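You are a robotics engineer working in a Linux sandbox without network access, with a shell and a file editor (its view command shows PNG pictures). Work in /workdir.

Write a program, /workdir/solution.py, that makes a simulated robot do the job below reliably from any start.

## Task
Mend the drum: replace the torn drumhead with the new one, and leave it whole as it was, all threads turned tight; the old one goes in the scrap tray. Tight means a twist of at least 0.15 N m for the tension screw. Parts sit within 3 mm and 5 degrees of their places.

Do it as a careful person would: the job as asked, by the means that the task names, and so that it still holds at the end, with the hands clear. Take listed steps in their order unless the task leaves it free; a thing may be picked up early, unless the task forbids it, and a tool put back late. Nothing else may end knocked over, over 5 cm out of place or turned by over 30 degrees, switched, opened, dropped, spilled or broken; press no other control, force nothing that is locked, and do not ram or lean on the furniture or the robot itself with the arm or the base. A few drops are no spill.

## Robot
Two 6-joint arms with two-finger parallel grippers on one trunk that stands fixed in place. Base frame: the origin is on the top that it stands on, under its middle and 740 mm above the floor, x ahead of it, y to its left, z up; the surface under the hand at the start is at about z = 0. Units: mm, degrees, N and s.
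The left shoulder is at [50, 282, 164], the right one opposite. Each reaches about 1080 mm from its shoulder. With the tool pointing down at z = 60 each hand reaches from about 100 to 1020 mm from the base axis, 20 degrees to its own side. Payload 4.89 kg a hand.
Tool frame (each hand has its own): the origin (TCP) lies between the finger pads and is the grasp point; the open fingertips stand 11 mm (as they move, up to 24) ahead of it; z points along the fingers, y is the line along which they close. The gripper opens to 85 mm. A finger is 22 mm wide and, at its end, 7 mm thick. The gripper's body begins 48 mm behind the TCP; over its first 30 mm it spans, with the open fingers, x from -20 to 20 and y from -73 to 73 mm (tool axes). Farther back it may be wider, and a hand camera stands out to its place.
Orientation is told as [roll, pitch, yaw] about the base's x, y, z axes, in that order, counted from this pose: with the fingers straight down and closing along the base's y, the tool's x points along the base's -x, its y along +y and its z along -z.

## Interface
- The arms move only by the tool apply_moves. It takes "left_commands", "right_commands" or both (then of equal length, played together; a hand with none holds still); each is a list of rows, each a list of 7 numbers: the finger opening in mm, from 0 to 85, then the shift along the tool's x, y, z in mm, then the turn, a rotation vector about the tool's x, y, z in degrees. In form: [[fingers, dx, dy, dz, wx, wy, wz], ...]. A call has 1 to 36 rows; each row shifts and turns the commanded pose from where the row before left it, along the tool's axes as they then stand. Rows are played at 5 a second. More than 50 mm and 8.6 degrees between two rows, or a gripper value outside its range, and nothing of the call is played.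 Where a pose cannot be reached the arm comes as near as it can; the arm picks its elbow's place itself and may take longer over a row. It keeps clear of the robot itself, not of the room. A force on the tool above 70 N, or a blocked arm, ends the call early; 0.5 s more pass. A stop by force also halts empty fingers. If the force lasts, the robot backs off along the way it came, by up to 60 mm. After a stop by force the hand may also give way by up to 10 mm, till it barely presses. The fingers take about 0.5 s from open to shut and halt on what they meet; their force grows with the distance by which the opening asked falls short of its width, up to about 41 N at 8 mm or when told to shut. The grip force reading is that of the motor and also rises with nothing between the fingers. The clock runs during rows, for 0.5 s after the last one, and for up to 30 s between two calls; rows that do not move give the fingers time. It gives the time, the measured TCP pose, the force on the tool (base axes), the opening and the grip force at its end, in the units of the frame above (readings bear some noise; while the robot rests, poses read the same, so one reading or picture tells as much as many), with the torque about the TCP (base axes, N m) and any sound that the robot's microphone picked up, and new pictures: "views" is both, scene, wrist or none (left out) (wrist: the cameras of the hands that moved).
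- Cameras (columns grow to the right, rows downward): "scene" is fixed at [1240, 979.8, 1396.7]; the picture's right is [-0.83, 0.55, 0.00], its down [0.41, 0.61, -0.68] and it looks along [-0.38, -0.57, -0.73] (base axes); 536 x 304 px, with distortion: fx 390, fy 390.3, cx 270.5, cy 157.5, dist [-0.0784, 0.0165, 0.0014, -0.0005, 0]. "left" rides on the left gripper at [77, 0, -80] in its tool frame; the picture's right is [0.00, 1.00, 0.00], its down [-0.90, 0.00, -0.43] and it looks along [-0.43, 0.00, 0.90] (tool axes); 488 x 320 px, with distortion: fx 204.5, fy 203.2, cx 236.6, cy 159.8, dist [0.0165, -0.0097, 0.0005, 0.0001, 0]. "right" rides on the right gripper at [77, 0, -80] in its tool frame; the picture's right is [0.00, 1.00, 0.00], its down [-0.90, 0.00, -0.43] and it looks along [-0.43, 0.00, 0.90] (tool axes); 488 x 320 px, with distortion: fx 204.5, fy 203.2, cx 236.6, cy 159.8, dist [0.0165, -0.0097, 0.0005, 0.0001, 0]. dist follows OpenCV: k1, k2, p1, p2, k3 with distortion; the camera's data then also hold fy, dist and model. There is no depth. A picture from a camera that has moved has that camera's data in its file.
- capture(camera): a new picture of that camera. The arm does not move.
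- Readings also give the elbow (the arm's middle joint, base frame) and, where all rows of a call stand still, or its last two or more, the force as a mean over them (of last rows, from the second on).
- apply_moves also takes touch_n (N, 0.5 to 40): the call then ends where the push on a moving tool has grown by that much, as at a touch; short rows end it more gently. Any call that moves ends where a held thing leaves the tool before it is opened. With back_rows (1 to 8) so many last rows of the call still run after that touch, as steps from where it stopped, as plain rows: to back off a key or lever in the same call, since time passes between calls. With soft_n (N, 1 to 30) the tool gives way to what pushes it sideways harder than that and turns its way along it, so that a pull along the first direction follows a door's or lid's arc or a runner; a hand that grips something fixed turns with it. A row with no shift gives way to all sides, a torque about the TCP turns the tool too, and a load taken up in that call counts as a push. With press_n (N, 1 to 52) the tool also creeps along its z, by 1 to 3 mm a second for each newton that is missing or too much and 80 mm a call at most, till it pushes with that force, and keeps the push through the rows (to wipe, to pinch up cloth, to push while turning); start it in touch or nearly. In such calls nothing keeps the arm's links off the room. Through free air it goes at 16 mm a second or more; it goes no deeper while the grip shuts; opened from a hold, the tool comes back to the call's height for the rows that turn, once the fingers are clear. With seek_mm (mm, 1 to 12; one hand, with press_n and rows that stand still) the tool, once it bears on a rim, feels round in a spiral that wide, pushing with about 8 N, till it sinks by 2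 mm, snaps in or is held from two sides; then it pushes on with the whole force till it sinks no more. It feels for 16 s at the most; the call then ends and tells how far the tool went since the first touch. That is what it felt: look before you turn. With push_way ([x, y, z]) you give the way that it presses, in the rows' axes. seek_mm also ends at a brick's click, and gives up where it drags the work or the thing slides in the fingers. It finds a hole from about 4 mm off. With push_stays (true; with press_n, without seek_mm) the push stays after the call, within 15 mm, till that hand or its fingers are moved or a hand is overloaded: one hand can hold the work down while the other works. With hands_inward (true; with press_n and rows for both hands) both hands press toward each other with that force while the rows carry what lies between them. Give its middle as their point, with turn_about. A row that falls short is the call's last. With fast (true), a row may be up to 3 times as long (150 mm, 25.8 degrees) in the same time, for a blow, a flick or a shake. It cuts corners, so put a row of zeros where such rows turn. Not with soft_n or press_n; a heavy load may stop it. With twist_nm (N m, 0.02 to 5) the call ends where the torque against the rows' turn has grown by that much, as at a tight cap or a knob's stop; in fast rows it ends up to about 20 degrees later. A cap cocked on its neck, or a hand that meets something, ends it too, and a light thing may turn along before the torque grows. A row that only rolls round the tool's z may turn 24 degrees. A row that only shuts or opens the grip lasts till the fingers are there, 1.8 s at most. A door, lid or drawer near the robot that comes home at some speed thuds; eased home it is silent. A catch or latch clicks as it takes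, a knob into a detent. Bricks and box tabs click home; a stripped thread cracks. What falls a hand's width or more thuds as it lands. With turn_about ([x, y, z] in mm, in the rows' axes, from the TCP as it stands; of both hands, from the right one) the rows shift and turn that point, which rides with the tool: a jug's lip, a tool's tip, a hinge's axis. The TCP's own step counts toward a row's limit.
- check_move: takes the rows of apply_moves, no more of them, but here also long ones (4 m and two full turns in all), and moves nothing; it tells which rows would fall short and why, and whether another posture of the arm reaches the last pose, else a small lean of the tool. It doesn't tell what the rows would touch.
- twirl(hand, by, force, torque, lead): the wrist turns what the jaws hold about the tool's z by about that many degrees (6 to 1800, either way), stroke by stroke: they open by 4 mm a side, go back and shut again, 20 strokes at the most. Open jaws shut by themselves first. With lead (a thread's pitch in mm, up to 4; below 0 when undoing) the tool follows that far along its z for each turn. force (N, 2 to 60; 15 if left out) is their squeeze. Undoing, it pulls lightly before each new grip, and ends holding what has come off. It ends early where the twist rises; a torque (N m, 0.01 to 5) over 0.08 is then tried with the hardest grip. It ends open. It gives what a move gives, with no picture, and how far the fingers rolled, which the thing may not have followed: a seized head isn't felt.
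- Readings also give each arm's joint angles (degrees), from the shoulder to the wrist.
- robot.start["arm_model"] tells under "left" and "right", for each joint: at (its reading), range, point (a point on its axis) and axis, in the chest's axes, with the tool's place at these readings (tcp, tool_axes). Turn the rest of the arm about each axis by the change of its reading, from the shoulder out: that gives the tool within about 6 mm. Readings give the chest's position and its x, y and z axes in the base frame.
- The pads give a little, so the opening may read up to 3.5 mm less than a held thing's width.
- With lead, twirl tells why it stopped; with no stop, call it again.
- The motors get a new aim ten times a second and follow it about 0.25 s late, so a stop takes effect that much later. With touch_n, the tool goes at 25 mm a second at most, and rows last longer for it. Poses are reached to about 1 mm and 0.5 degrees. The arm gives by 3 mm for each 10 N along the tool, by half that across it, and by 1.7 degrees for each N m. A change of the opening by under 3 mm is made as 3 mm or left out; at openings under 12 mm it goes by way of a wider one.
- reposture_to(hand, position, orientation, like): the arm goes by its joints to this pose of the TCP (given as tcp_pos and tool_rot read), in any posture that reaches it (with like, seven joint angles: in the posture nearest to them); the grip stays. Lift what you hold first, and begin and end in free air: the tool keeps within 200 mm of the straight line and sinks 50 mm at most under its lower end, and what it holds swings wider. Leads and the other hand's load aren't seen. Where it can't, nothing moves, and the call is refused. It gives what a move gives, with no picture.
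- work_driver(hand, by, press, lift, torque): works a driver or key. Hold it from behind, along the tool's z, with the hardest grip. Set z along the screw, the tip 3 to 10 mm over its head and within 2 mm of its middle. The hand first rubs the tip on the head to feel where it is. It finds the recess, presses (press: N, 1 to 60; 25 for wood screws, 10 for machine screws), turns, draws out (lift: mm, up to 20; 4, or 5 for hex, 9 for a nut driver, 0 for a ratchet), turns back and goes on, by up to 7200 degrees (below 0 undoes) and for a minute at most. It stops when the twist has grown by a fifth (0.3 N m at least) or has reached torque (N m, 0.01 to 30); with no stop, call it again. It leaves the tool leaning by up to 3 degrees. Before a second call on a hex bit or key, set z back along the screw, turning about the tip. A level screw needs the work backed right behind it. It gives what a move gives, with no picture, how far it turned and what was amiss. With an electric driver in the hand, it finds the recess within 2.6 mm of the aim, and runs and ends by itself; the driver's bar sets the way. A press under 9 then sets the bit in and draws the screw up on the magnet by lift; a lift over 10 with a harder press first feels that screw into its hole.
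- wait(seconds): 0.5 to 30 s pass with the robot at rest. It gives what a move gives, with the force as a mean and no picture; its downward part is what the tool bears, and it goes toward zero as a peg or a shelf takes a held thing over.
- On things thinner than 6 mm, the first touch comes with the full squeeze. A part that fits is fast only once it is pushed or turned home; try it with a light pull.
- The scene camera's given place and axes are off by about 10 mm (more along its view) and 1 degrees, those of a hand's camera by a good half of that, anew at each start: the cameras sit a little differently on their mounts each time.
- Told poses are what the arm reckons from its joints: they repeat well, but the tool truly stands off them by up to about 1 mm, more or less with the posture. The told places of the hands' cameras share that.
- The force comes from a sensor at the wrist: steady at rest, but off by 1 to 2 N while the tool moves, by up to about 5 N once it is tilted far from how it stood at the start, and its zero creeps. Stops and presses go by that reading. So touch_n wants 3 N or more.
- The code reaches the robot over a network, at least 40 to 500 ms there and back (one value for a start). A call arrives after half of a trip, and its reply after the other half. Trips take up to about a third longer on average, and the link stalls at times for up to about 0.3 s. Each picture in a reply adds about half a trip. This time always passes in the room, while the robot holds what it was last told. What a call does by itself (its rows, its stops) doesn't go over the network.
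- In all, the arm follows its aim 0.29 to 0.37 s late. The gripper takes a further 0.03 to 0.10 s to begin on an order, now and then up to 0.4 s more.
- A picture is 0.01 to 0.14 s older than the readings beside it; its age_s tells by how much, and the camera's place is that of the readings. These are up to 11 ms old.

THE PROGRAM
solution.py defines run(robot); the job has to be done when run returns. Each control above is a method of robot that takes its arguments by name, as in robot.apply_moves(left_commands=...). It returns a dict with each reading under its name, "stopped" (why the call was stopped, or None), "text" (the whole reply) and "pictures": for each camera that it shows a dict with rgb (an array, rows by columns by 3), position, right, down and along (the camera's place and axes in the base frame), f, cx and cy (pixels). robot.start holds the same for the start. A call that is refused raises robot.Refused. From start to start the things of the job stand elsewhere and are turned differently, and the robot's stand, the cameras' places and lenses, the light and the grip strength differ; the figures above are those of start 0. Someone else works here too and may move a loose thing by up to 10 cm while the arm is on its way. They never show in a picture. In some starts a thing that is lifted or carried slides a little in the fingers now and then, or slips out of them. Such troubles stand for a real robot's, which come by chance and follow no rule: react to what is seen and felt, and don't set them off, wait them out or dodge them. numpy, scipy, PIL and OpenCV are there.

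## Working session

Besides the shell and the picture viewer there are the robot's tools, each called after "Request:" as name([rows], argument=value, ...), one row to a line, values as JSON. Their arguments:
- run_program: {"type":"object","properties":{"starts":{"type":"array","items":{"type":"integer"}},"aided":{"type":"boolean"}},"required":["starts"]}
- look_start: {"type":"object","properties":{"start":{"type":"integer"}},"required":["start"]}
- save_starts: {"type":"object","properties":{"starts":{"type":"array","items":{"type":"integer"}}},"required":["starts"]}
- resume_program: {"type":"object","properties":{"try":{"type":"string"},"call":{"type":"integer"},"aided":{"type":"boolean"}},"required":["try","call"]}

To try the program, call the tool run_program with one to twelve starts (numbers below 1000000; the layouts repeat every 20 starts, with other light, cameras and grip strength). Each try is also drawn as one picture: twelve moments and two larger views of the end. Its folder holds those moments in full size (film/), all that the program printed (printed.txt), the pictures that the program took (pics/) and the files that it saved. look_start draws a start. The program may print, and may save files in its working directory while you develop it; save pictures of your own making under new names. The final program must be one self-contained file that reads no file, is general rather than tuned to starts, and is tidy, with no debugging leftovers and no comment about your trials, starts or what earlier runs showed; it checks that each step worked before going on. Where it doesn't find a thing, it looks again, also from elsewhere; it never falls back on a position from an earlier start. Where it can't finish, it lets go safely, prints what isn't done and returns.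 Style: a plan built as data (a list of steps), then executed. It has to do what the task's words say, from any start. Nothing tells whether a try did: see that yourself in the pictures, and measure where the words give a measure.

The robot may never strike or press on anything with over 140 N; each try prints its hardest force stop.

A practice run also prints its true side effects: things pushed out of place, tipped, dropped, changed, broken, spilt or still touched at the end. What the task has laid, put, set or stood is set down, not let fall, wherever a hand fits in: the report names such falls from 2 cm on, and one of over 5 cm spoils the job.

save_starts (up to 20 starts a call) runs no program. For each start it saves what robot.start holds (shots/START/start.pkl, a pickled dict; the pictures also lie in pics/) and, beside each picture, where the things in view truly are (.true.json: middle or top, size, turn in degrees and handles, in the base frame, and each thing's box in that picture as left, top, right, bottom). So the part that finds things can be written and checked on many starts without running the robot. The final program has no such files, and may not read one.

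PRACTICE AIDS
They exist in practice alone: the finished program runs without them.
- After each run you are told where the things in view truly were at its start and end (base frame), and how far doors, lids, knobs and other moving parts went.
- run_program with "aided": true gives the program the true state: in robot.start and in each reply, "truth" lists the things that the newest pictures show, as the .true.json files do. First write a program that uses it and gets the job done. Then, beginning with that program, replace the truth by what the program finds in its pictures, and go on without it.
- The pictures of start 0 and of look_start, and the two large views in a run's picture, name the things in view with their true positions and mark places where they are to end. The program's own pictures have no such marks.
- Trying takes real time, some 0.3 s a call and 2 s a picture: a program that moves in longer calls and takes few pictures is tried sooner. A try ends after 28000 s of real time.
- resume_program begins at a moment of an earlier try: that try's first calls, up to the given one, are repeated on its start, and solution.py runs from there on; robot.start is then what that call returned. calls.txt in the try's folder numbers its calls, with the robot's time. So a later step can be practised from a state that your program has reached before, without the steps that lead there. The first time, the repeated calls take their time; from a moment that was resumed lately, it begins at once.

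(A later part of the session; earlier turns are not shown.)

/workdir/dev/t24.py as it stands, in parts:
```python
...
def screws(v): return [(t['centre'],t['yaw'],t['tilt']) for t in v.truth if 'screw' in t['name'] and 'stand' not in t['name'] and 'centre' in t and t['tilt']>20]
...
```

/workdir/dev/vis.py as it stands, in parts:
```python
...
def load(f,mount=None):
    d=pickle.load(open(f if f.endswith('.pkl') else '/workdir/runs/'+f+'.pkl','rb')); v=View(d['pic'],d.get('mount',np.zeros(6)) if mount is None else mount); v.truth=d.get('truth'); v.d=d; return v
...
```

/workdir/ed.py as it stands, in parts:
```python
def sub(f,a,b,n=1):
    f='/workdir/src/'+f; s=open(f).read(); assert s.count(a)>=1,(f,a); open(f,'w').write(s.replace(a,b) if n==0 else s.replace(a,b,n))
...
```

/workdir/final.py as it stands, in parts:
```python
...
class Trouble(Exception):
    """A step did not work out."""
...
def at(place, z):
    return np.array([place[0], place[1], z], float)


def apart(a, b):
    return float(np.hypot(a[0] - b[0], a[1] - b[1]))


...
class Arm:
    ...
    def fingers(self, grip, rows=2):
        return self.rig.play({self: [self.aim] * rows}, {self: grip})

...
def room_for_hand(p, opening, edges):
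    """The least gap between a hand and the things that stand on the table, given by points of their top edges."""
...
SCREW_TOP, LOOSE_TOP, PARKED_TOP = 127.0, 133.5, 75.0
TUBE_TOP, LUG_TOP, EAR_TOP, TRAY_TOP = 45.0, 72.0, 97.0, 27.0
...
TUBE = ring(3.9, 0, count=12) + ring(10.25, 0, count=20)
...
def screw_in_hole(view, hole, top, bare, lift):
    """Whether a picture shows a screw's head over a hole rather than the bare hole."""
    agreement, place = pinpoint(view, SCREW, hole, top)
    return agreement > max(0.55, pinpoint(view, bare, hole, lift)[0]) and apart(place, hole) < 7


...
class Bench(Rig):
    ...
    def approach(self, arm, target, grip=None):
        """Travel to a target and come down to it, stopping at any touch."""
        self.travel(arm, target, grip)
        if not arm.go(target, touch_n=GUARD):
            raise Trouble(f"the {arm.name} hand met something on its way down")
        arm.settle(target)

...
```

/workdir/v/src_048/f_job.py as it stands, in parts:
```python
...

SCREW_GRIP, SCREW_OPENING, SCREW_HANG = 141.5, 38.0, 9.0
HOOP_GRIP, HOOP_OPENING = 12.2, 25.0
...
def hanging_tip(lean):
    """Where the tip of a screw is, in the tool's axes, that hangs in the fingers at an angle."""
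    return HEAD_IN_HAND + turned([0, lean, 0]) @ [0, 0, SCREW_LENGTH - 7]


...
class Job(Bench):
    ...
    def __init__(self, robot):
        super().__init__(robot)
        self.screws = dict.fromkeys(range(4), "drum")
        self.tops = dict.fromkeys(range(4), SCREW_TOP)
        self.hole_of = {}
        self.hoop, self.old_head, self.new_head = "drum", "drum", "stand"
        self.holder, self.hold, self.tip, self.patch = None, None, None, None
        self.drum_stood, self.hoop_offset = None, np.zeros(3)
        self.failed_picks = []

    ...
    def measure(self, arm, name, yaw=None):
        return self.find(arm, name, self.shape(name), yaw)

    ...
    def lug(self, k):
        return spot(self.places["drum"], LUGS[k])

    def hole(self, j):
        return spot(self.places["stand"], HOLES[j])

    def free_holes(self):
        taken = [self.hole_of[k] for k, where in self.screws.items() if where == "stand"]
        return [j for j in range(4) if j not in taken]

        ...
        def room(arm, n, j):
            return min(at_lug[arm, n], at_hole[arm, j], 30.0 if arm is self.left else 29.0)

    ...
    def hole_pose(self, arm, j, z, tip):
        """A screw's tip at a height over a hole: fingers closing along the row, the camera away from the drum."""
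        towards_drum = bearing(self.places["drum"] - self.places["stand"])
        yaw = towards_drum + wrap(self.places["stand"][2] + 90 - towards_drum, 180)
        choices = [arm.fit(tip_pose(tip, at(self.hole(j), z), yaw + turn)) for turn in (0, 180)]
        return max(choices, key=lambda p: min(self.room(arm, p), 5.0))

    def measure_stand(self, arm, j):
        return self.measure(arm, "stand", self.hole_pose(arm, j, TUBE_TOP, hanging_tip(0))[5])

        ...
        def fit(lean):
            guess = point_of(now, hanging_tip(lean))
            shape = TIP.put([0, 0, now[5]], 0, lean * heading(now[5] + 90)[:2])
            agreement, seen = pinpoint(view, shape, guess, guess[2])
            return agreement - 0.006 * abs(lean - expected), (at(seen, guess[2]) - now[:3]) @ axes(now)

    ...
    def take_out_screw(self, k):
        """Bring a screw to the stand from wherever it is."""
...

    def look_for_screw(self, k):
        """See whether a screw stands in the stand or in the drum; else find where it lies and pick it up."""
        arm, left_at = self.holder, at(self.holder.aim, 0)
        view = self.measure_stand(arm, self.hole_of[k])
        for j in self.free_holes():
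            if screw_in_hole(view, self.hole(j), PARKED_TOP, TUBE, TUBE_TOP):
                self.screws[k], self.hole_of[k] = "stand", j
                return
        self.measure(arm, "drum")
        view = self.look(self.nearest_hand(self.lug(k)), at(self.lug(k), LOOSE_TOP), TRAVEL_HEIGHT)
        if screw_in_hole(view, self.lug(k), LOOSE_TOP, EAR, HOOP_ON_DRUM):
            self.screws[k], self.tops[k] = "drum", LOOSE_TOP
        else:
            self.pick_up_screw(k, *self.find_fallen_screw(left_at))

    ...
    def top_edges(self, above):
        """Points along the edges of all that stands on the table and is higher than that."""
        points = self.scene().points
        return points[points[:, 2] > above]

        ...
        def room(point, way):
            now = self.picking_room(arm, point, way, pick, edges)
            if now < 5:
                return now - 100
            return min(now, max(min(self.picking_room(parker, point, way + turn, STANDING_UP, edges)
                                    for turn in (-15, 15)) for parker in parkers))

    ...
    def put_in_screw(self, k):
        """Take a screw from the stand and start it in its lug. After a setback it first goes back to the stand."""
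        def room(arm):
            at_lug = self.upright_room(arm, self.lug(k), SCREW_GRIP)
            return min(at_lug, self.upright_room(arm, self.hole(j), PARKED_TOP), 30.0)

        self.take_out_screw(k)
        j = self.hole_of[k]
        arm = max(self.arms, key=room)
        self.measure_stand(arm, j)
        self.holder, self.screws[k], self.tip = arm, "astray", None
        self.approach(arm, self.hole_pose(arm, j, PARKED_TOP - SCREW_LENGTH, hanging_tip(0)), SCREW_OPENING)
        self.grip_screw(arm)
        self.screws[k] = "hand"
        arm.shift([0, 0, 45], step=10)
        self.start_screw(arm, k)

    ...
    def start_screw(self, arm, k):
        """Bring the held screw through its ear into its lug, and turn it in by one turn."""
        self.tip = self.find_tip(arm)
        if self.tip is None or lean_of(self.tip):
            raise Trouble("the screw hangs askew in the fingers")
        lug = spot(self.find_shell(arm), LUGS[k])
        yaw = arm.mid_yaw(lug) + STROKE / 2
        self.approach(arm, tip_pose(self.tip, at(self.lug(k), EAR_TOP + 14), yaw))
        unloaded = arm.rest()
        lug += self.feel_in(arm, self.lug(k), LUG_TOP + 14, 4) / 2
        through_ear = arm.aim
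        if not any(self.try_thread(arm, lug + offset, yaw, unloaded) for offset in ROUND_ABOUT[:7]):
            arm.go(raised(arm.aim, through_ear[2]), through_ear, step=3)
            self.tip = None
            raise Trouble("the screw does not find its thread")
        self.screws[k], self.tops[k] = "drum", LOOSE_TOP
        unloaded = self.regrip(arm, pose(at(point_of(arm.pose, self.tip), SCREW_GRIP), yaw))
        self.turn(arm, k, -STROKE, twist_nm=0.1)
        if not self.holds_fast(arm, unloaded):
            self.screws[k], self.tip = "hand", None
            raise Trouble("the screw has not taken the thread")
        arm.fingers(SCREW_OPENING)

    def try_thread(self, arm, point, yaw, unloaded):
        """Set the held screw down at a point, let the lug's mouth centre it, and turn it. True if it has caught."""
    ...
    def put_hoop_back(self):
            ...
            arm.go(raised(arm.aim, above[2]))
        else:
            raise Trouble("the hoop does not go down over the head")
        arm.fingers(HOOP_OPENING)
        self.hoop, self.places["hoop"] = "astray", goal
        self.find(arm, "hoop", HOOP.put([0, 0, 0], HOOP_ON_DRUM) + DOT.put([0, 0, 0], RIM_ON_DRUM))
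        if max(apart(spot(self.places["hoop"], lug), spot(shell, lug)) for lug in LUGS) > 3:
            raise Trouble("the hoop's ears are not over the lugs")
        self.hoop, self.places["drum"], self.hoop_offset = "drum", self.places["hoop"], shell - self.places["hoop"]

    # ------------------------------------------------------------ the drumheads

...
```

View /workdir/v/m538.png

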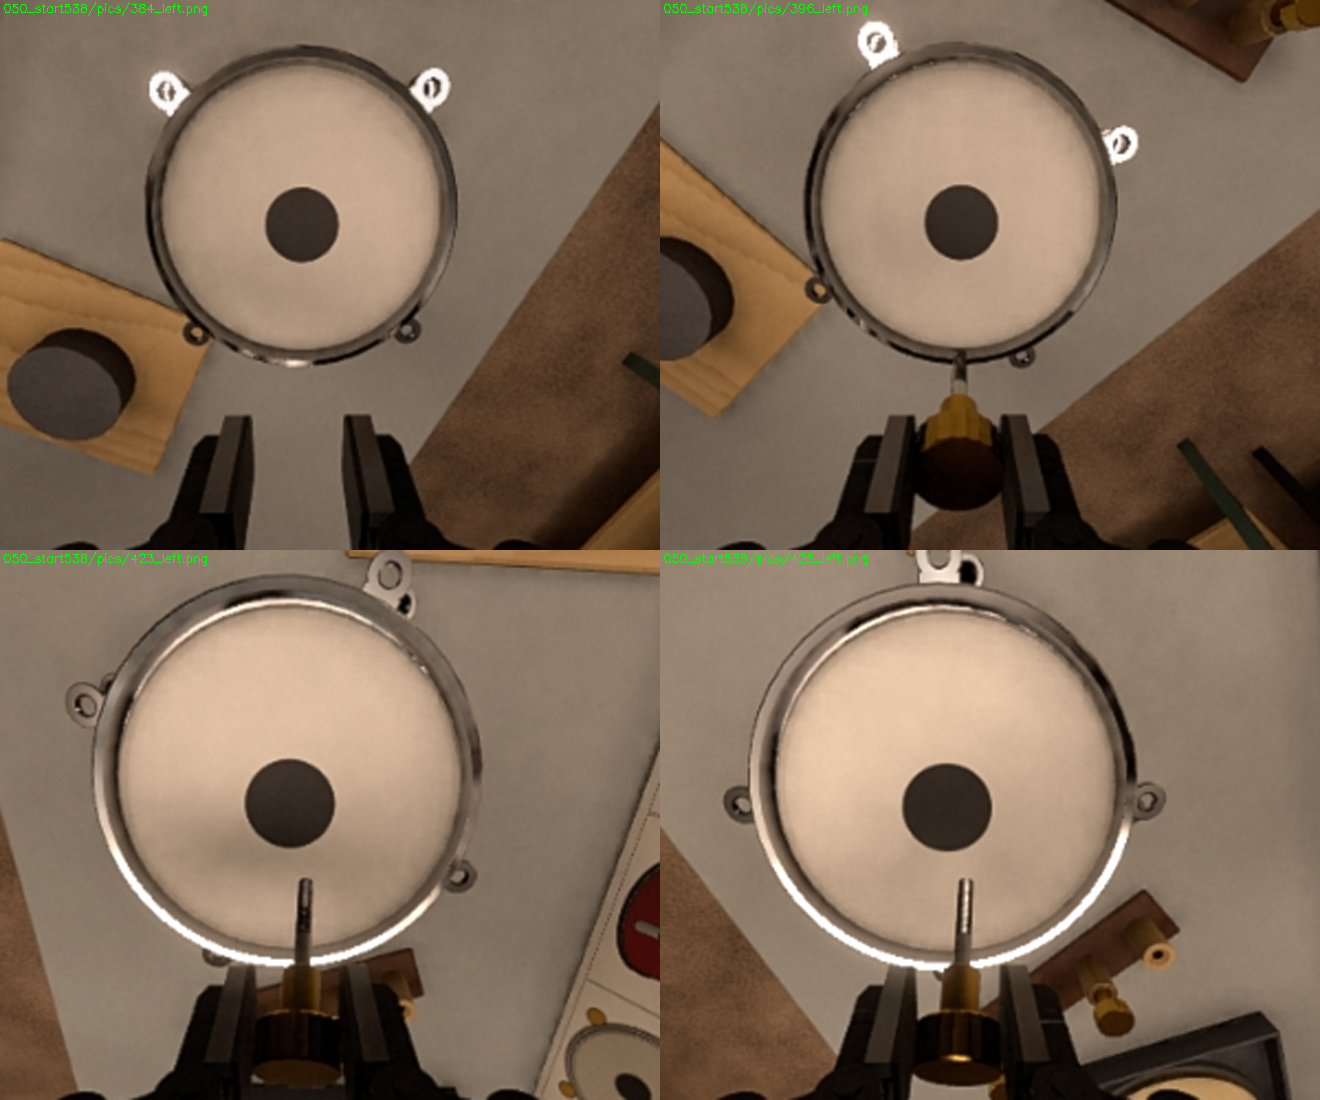

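Request:
run_program(starts=[538], aided=true)

```text
start 538: the program ran to its end; ended at 1574 s after 671 calls; force stops 0; side effects: none; picture: runs/051_start538/film.png
truly, at the start (base frame, mm): small drum middle [619.0, -222.0, 50.0], turned 114.0 degrees; new drumhead middle [407.0, -337.0, 40.0], turned 88.0 degrees; drum hoop middle [619.0, -222.0, 102.0], turned 114.0 degrees; tension screw middle [529.0, -187.0, 94.0], turned 114.0 degrees; tension screw middle [584.0, -312.0, 94.0], turned 114.0 degrees; tension screw middle [708.0, -257.0, 94.0], turned 114.0 degrees; tension screw middle [654.0, -133.0, 94.0], turned 114.0 degrees; torn drumhead middle [619.0, -222.0, 92.0], turned 114.0 degrees; scrap tray top [474.0, 257.0, 5.0], turned 89.0 degrees; drumhead stand middle [407.0, -337.0, 24.0], turned 88.0 degrees; screw stand middle [513.0, 57.0, 23.0], turned 109.0 degrees; scrap tray middle [474.0, 257.0, 14.0], turned 89.0 degrees; drum leaflet middle [197.0, -43.0, 133.0], turned 89.0 degrees
truly, at the end (base frame, mm): small drum middle [615.0, -219.0, 50.0], turned 113.0 degrees; new drumhead middle [615.0, -219.0, 92.0], turned 108.0 degrees; drum hoop middle [615.0, -220.0, 102.0], turned 113.0 degrees; tension screw middle [526.0, -183.0, 94.0], turned -164.0 degrees; tension screw middle [579.0, -308.0, 94.0], turned 177.0 degrees; tension screw middle [704.0, -255.0, 94.0], turned -158.0 degrees; tension screw middle [651.0, -130.0, 94.0], turned -163.0 degrees; torn drumhead middle [473.0, 258.0, 14.0], turned 116.0 degrees; scrap tray top [474.0, 257.0, 5.0], turned 89.0 degrees; drumhead stand middle [407.0, -337.0, 24.0], turned 88.0 degrees; scrap tray middle [474.0, 257.0, 14.0], turned 89.0 degrees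; drum leaflet middle [197.0, -43.0, 133.0], turned 89.0 degrees
The drum is mended.
time 1573.4 calls 671 cpu 86
```

```bash
cd /workdir && PYTHONPATH=$PYTHONPATH:dev python - <<'E'
from ed import *
sub('f_job.py','''    def look_for_screw(self, k):
        """See whether a screw stands in the stand or in the drum; else find where it lies and pick it up."""
        arm, left_at = self.holder, at(self.holder.aim, 0)
        view = self.measure_stand(arm, self.hole_of[k])
        for j in self.free_holes():
            if screw_in_hole(view, self.hole(j), PARKED_TOP, TUBE, TUBE_TOP):
                self.screws[k], self.hole_of[k] = "stand", j
                return
        self.measure(arm, "drum")
''','''    def seen_in_stand(self, arm, k):
        view = self.measure_stand(arm, self.hole_of[k])
        for j in self.free_holes():
            if screw_in_hole(view, self.hole(j), PARKED_TOP, TUBE, TUBE_TOP):
                self.screws[k], self.hole_of[k] = "stand", j
                return True
        return False

    def straighten_screw(self, arm, j):
        """Close the fingers loosely over a hole from two sides, so that a screw that sticks in it aslant drops in."""
        over = self.hole_pose(arm, j, TUBE_TOP - 16, hanging_tip(0))
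        across = max((arm.fit(over + [0, 0, 0, 0, 0, turn]) for turn in (90, -90)), key=lambda p: self.room(arm, p))
        for p in (across, over):
            if min(self.room(arm, p), room_for_hand(p, WIDE_OPENING, self.top_edges(PARKED_TOP))) > 0:
                self.approach(arm, p, WIDE_OPENING)
                arm.fingers(28)
                arm.fingers(WIDE_OPENING)

    def look_for_screw(self, k):
        """See whether a screw stands in the stand or in the drum; else find where it lies and pick it up."""
        arm, left_at = self.holder, at(self.holder.aim, 0)
        if self.seen_in_stand(arm, k):
            return
        if apart(left_at, self.hole(self.hole_of[k])) < 50:
            self.straighten_screw(arm, self.hole_of[k])
            if self.seen_in_stand(arm, k):
                return
        self.measure(arm, "drum")
''')
sub('f_job.py','SCREW_GRIP, SCREW_OPENING, SCREW_HANG = 141.5, 38.0, 9.0','SCREW_GRIP, SCREW_HANG = 141.5, 9.0\nSCREW_OPENING, WIDE_OPENING = 38.0, 64.0')
sub('f_job.py','''        """Take a screw from the stand and start it in its lug. After a setback it first goes back to the stand."""
''','''        """Take a screw from the stand and start it in its lug.

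        After a setback it first goes back to the stand, and a hoop that it may have pushed round is laid on afresh.
        """
''')
sub('f_job.py','''        self.take_out_screw(k)
        j = self.hole_of[k]
''','''        self.take_out_screw(k)
        if not self.ears_over_lugs:
            self.put_hoop_back()
        j = self.hole_of[k]
''')
sub('f_job.py','''        through_ear = arm.aim
''','''        through_ear, self.ears_over_lugs = arm.aim, "drum" in self.screws.values()
''')
sub('f_job.py','''            raise Trouble("the screw has not taken the thread")
        arm.fingers(SCREW_OPENING)
''','''            raise Trouble("the screw has not taken the thread")
        self.ears_over_lugs = True
        arm.fingers(SCREW_OPENING)
''')
sub('f_job.py','''self.places["hoop"], shell - self.places["hoop"]
''','''self.places["hoop"], shell - self.places["hoop"]
        self.ears_over_lugs = True
''')
sub('f_job.py','''        self.drum_stood, self.hoop_offset = None, np.zeros(3)
''','''        self.drum_stood, self.hoop_offset, self.ears_over_lugs = None, np.zeros(3), True
''')
E
python - <<'E'
import pickle
d=pickle.load(open('/workdir/runs/051_start538/state_put_in_screw_1.pkl','rb')); print(d)
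E
```

```text
{'n': 333, 'state': {'places': {'drum': array([ 523.5732207 , -127.09823633,  -19.74647624]), 'new head': array([ 406.77179792, -335.7685986 ,    0.        ]), 'stand': array([511.38198602,  55.56114629,  19.51001651]), 'tray': array([473.03797459, 259.16140988,  -0.77732495]), 'leaflet': array([198.45973431, -43.03668791,  -1.23888364]), 'hoop': array([ 523.5732207 , -127.09823633,  -19.74647624]), 'old head': array([473.31451248, 257.76652577,   0.        ]), 'loose head': array([ 524.69206043, -125.90649193,    0.        ])}, 'screws': {0: 'stand', 1: 'stand', 2: 'stand', 3: 'stand'}, 'tops': {0: np.float64(133.2222222222222), 1: np.float64(133.2222222222222), 2: np.float64(133.2222222222222), 3: np.float64(133.2222222222222)}, 'hole_of': {0: 0, 2: 1, 1: 2, 3: 3}, 'hoop': 'drum', 'old_head': 'tray', 'new_head': 'drum', 'holder': 'left', 'tip': array([ 0.,  0., 76.]), 'patch': array([246.73222163, 283.91213652,  24.83625111]), 'drum_stood': array([ 618.60174652, -221.55050759,  -21.18511786]), 'hoop_offset': array([-0.05014133,  0.45468525, -0.36328844])}, 'mounts': [array([ 2.43617984, -0.69262527,  1.36020777,  0.24834728,  0.16505264,
       -0.19666265]), array([-3.43526486,  0.6310727 ,  2.08821487,  0.12379697,  0.25755759,
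        0.19225508])]}
```

```bash
cd /workdir && ls && ls src v && cat mk.sh && wc -l src/*.py && cat res.py
```

```text
dev
ed.py
final.py
lg.py
mk.sh
pics
res.py
runs
shots
solution.py
src
start0
tools_view.py
v
src:
a_core.py
b_plan.py
c_vision.py
d_shapes.py
dev.py
e_bench.py
f_job.py

v:
a.png
b.png
c.png
exp_a.py
exp_drop.py
exp_err.py
exp_hoop.py
exp_soft.py
exp_tight.py
exp_tight2.py
m538.png
o0.png
o10.png
o2.png
resume.py
src_024
src_028
src_032
src_033pre
src_036
src_043
src_048
#!/bin/sh
cd /workdir; cat src/[a-z]_*.py > final.py; cat final.py "$@" > solution.py; python -c "import solution"
   235 src/a_core.py
   139 src/b_plan.py
   311 src/c_vision.py
   145 src/d_shapes.py
    88 src/dev.py
   149 src/e_bench.py
  1041 src/f_job.py
  2108 total
"""res.py RUN 'step' [experiment.py]: build solution.py that goes on from that step; prints the call number"""
import sys,glob,pickle,base64,subprocess,numpy as np
run,step=sys.argv[1:3]
f=glob.glob(f'runs/{run}/state_*{step.replace(" ","_")}*.pkl'); assert len(f)==1,f
d=pickle.load(open(f[0],'rb')); name=f[0].split('state_')[1][:-4].replace('_',' ')
def plain(x):
    if isinstance(x,np.ndarray): return f'np.array({x.tolist()})'
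    if isinstance(x,dict): return '{'+','.join(f'{k!r}:{plain(v)}' for k,v in x.items())+'}'
    if isinstance(x,(tuple,list)): return '('+''.join(plain(v)+',' for v in x)+')'
    if isinstance(x,np.generic): return repr(x.item())
    return repr(x)
open('v/resume.py','w').write(f'''
_init=Job.__init__
def init(self,robot):
    _init(self,robot); self.__dict__.update({plain(d['state'])})
    self.holder=getattr(self,self.holder) if self.holder else None
    for a,m in zip(self.arms,{plain(d['mounts'])}): self.mounts[a][:]=m
    robot.n={d['n']}
Job.__init__=init
PLAN=PLAN[[s[0] for s in PLAN].index({name!r}):]
''')
subprocess.run(['./mk.sh','src/dev.py',*sys.argv[3:],'v/resume.py']); print('call',d['n'])
```

```bash
cd /workdir && diff -r v/src_048 src | head -200
```

```text
diff -r v/src_048/f_job.py src/f_job.py
5c5,6
< SCREW_GRIP, SCREW_OPENING, SCREW_HANG = 141.5, 38.0, 9.0
---
> SCREW_GRIP, SCREW_HANG = 141.5, 9.0
> SCREW_OPENING, WIDE_OPENING = 38.0, 64.0
71c72
<         self.drum_stood, self.hoop_offset = None, np.zeros(3)
---
>         self.drum_stood, self.hoop_offset, self.ears_over_lugs = None, np.zeros(3), True
380,382c381
<     def look_for_screw(self, k):
<         """See whether a screw stands in the stand or in the drum; else find where it lies and pick it up."""
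<         arm, left_at = self.holder, at(self.holder.aim, 0)
---
>     def seen_in_stand(self, arm, k):
386a386,406
>                 return True
>         return False
> 
>     def straighten_screw(self, arm, j):
>         """Close the fingers loosely over a hole from two sides, so that a screw that sticks in it aslant drops in."""
>         over = self.hole_pose(arm, j, TUBE_TOP - 16, hanging_tip(0))
>         across = max((arm.fit(over + [0, 0, 0, 0, 0, turn]) for turn in (90, -90)), key=lambda p: self.room(arm, p))
>         for p in (across, over):
>             if min(self.room(arm, p), room_for_hand(p, WIDE_OPENING, self.top_edges(PARKED_TOP))) > 0:
>                 self.approach(arm, p, WIDE_OPENING)
>                 arm.fingers(28)
>                 arm.fingers(WIDE_OPENING)
> 
>     def look_for_screw(self, k):
>         """See whether a screw stands in the stand or in the drum; else find where it lies and pick it up."""
>         arm, left_at = self.holder, at(self.holder.aim, 0)
>         if self.seen_in_stand(arm, k):
>             return
>         if apart(left_at, self.hole(self.hole_of[k])) < 50:
>             self.straighten_screw(arm, self.hole_of[k])
>             if self.seen_in_stand(arm, k):
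537c557,560
<         """Take a screw from the stand and start it in its lug. After a setback it first goes back to the stand."""
---
>         """Take a screw from the stand and start it in its lug.
> 
>         After a setback it first goes back to the stand, and a hoop that it may have pushed round is laid on afresh.
>         """
542a566,567
>         if not self.ears_over_lugs:
>             self.put_hoop_back()
570c595
<         through_ear = arm.aim
---
>         through_ear, self.ears_over_lugs = arm.aim, "drum" in self.screws.values()
580a606
>         self.ears_over_lugs = True
824a851
>         self.ears_over_lugs = True
```

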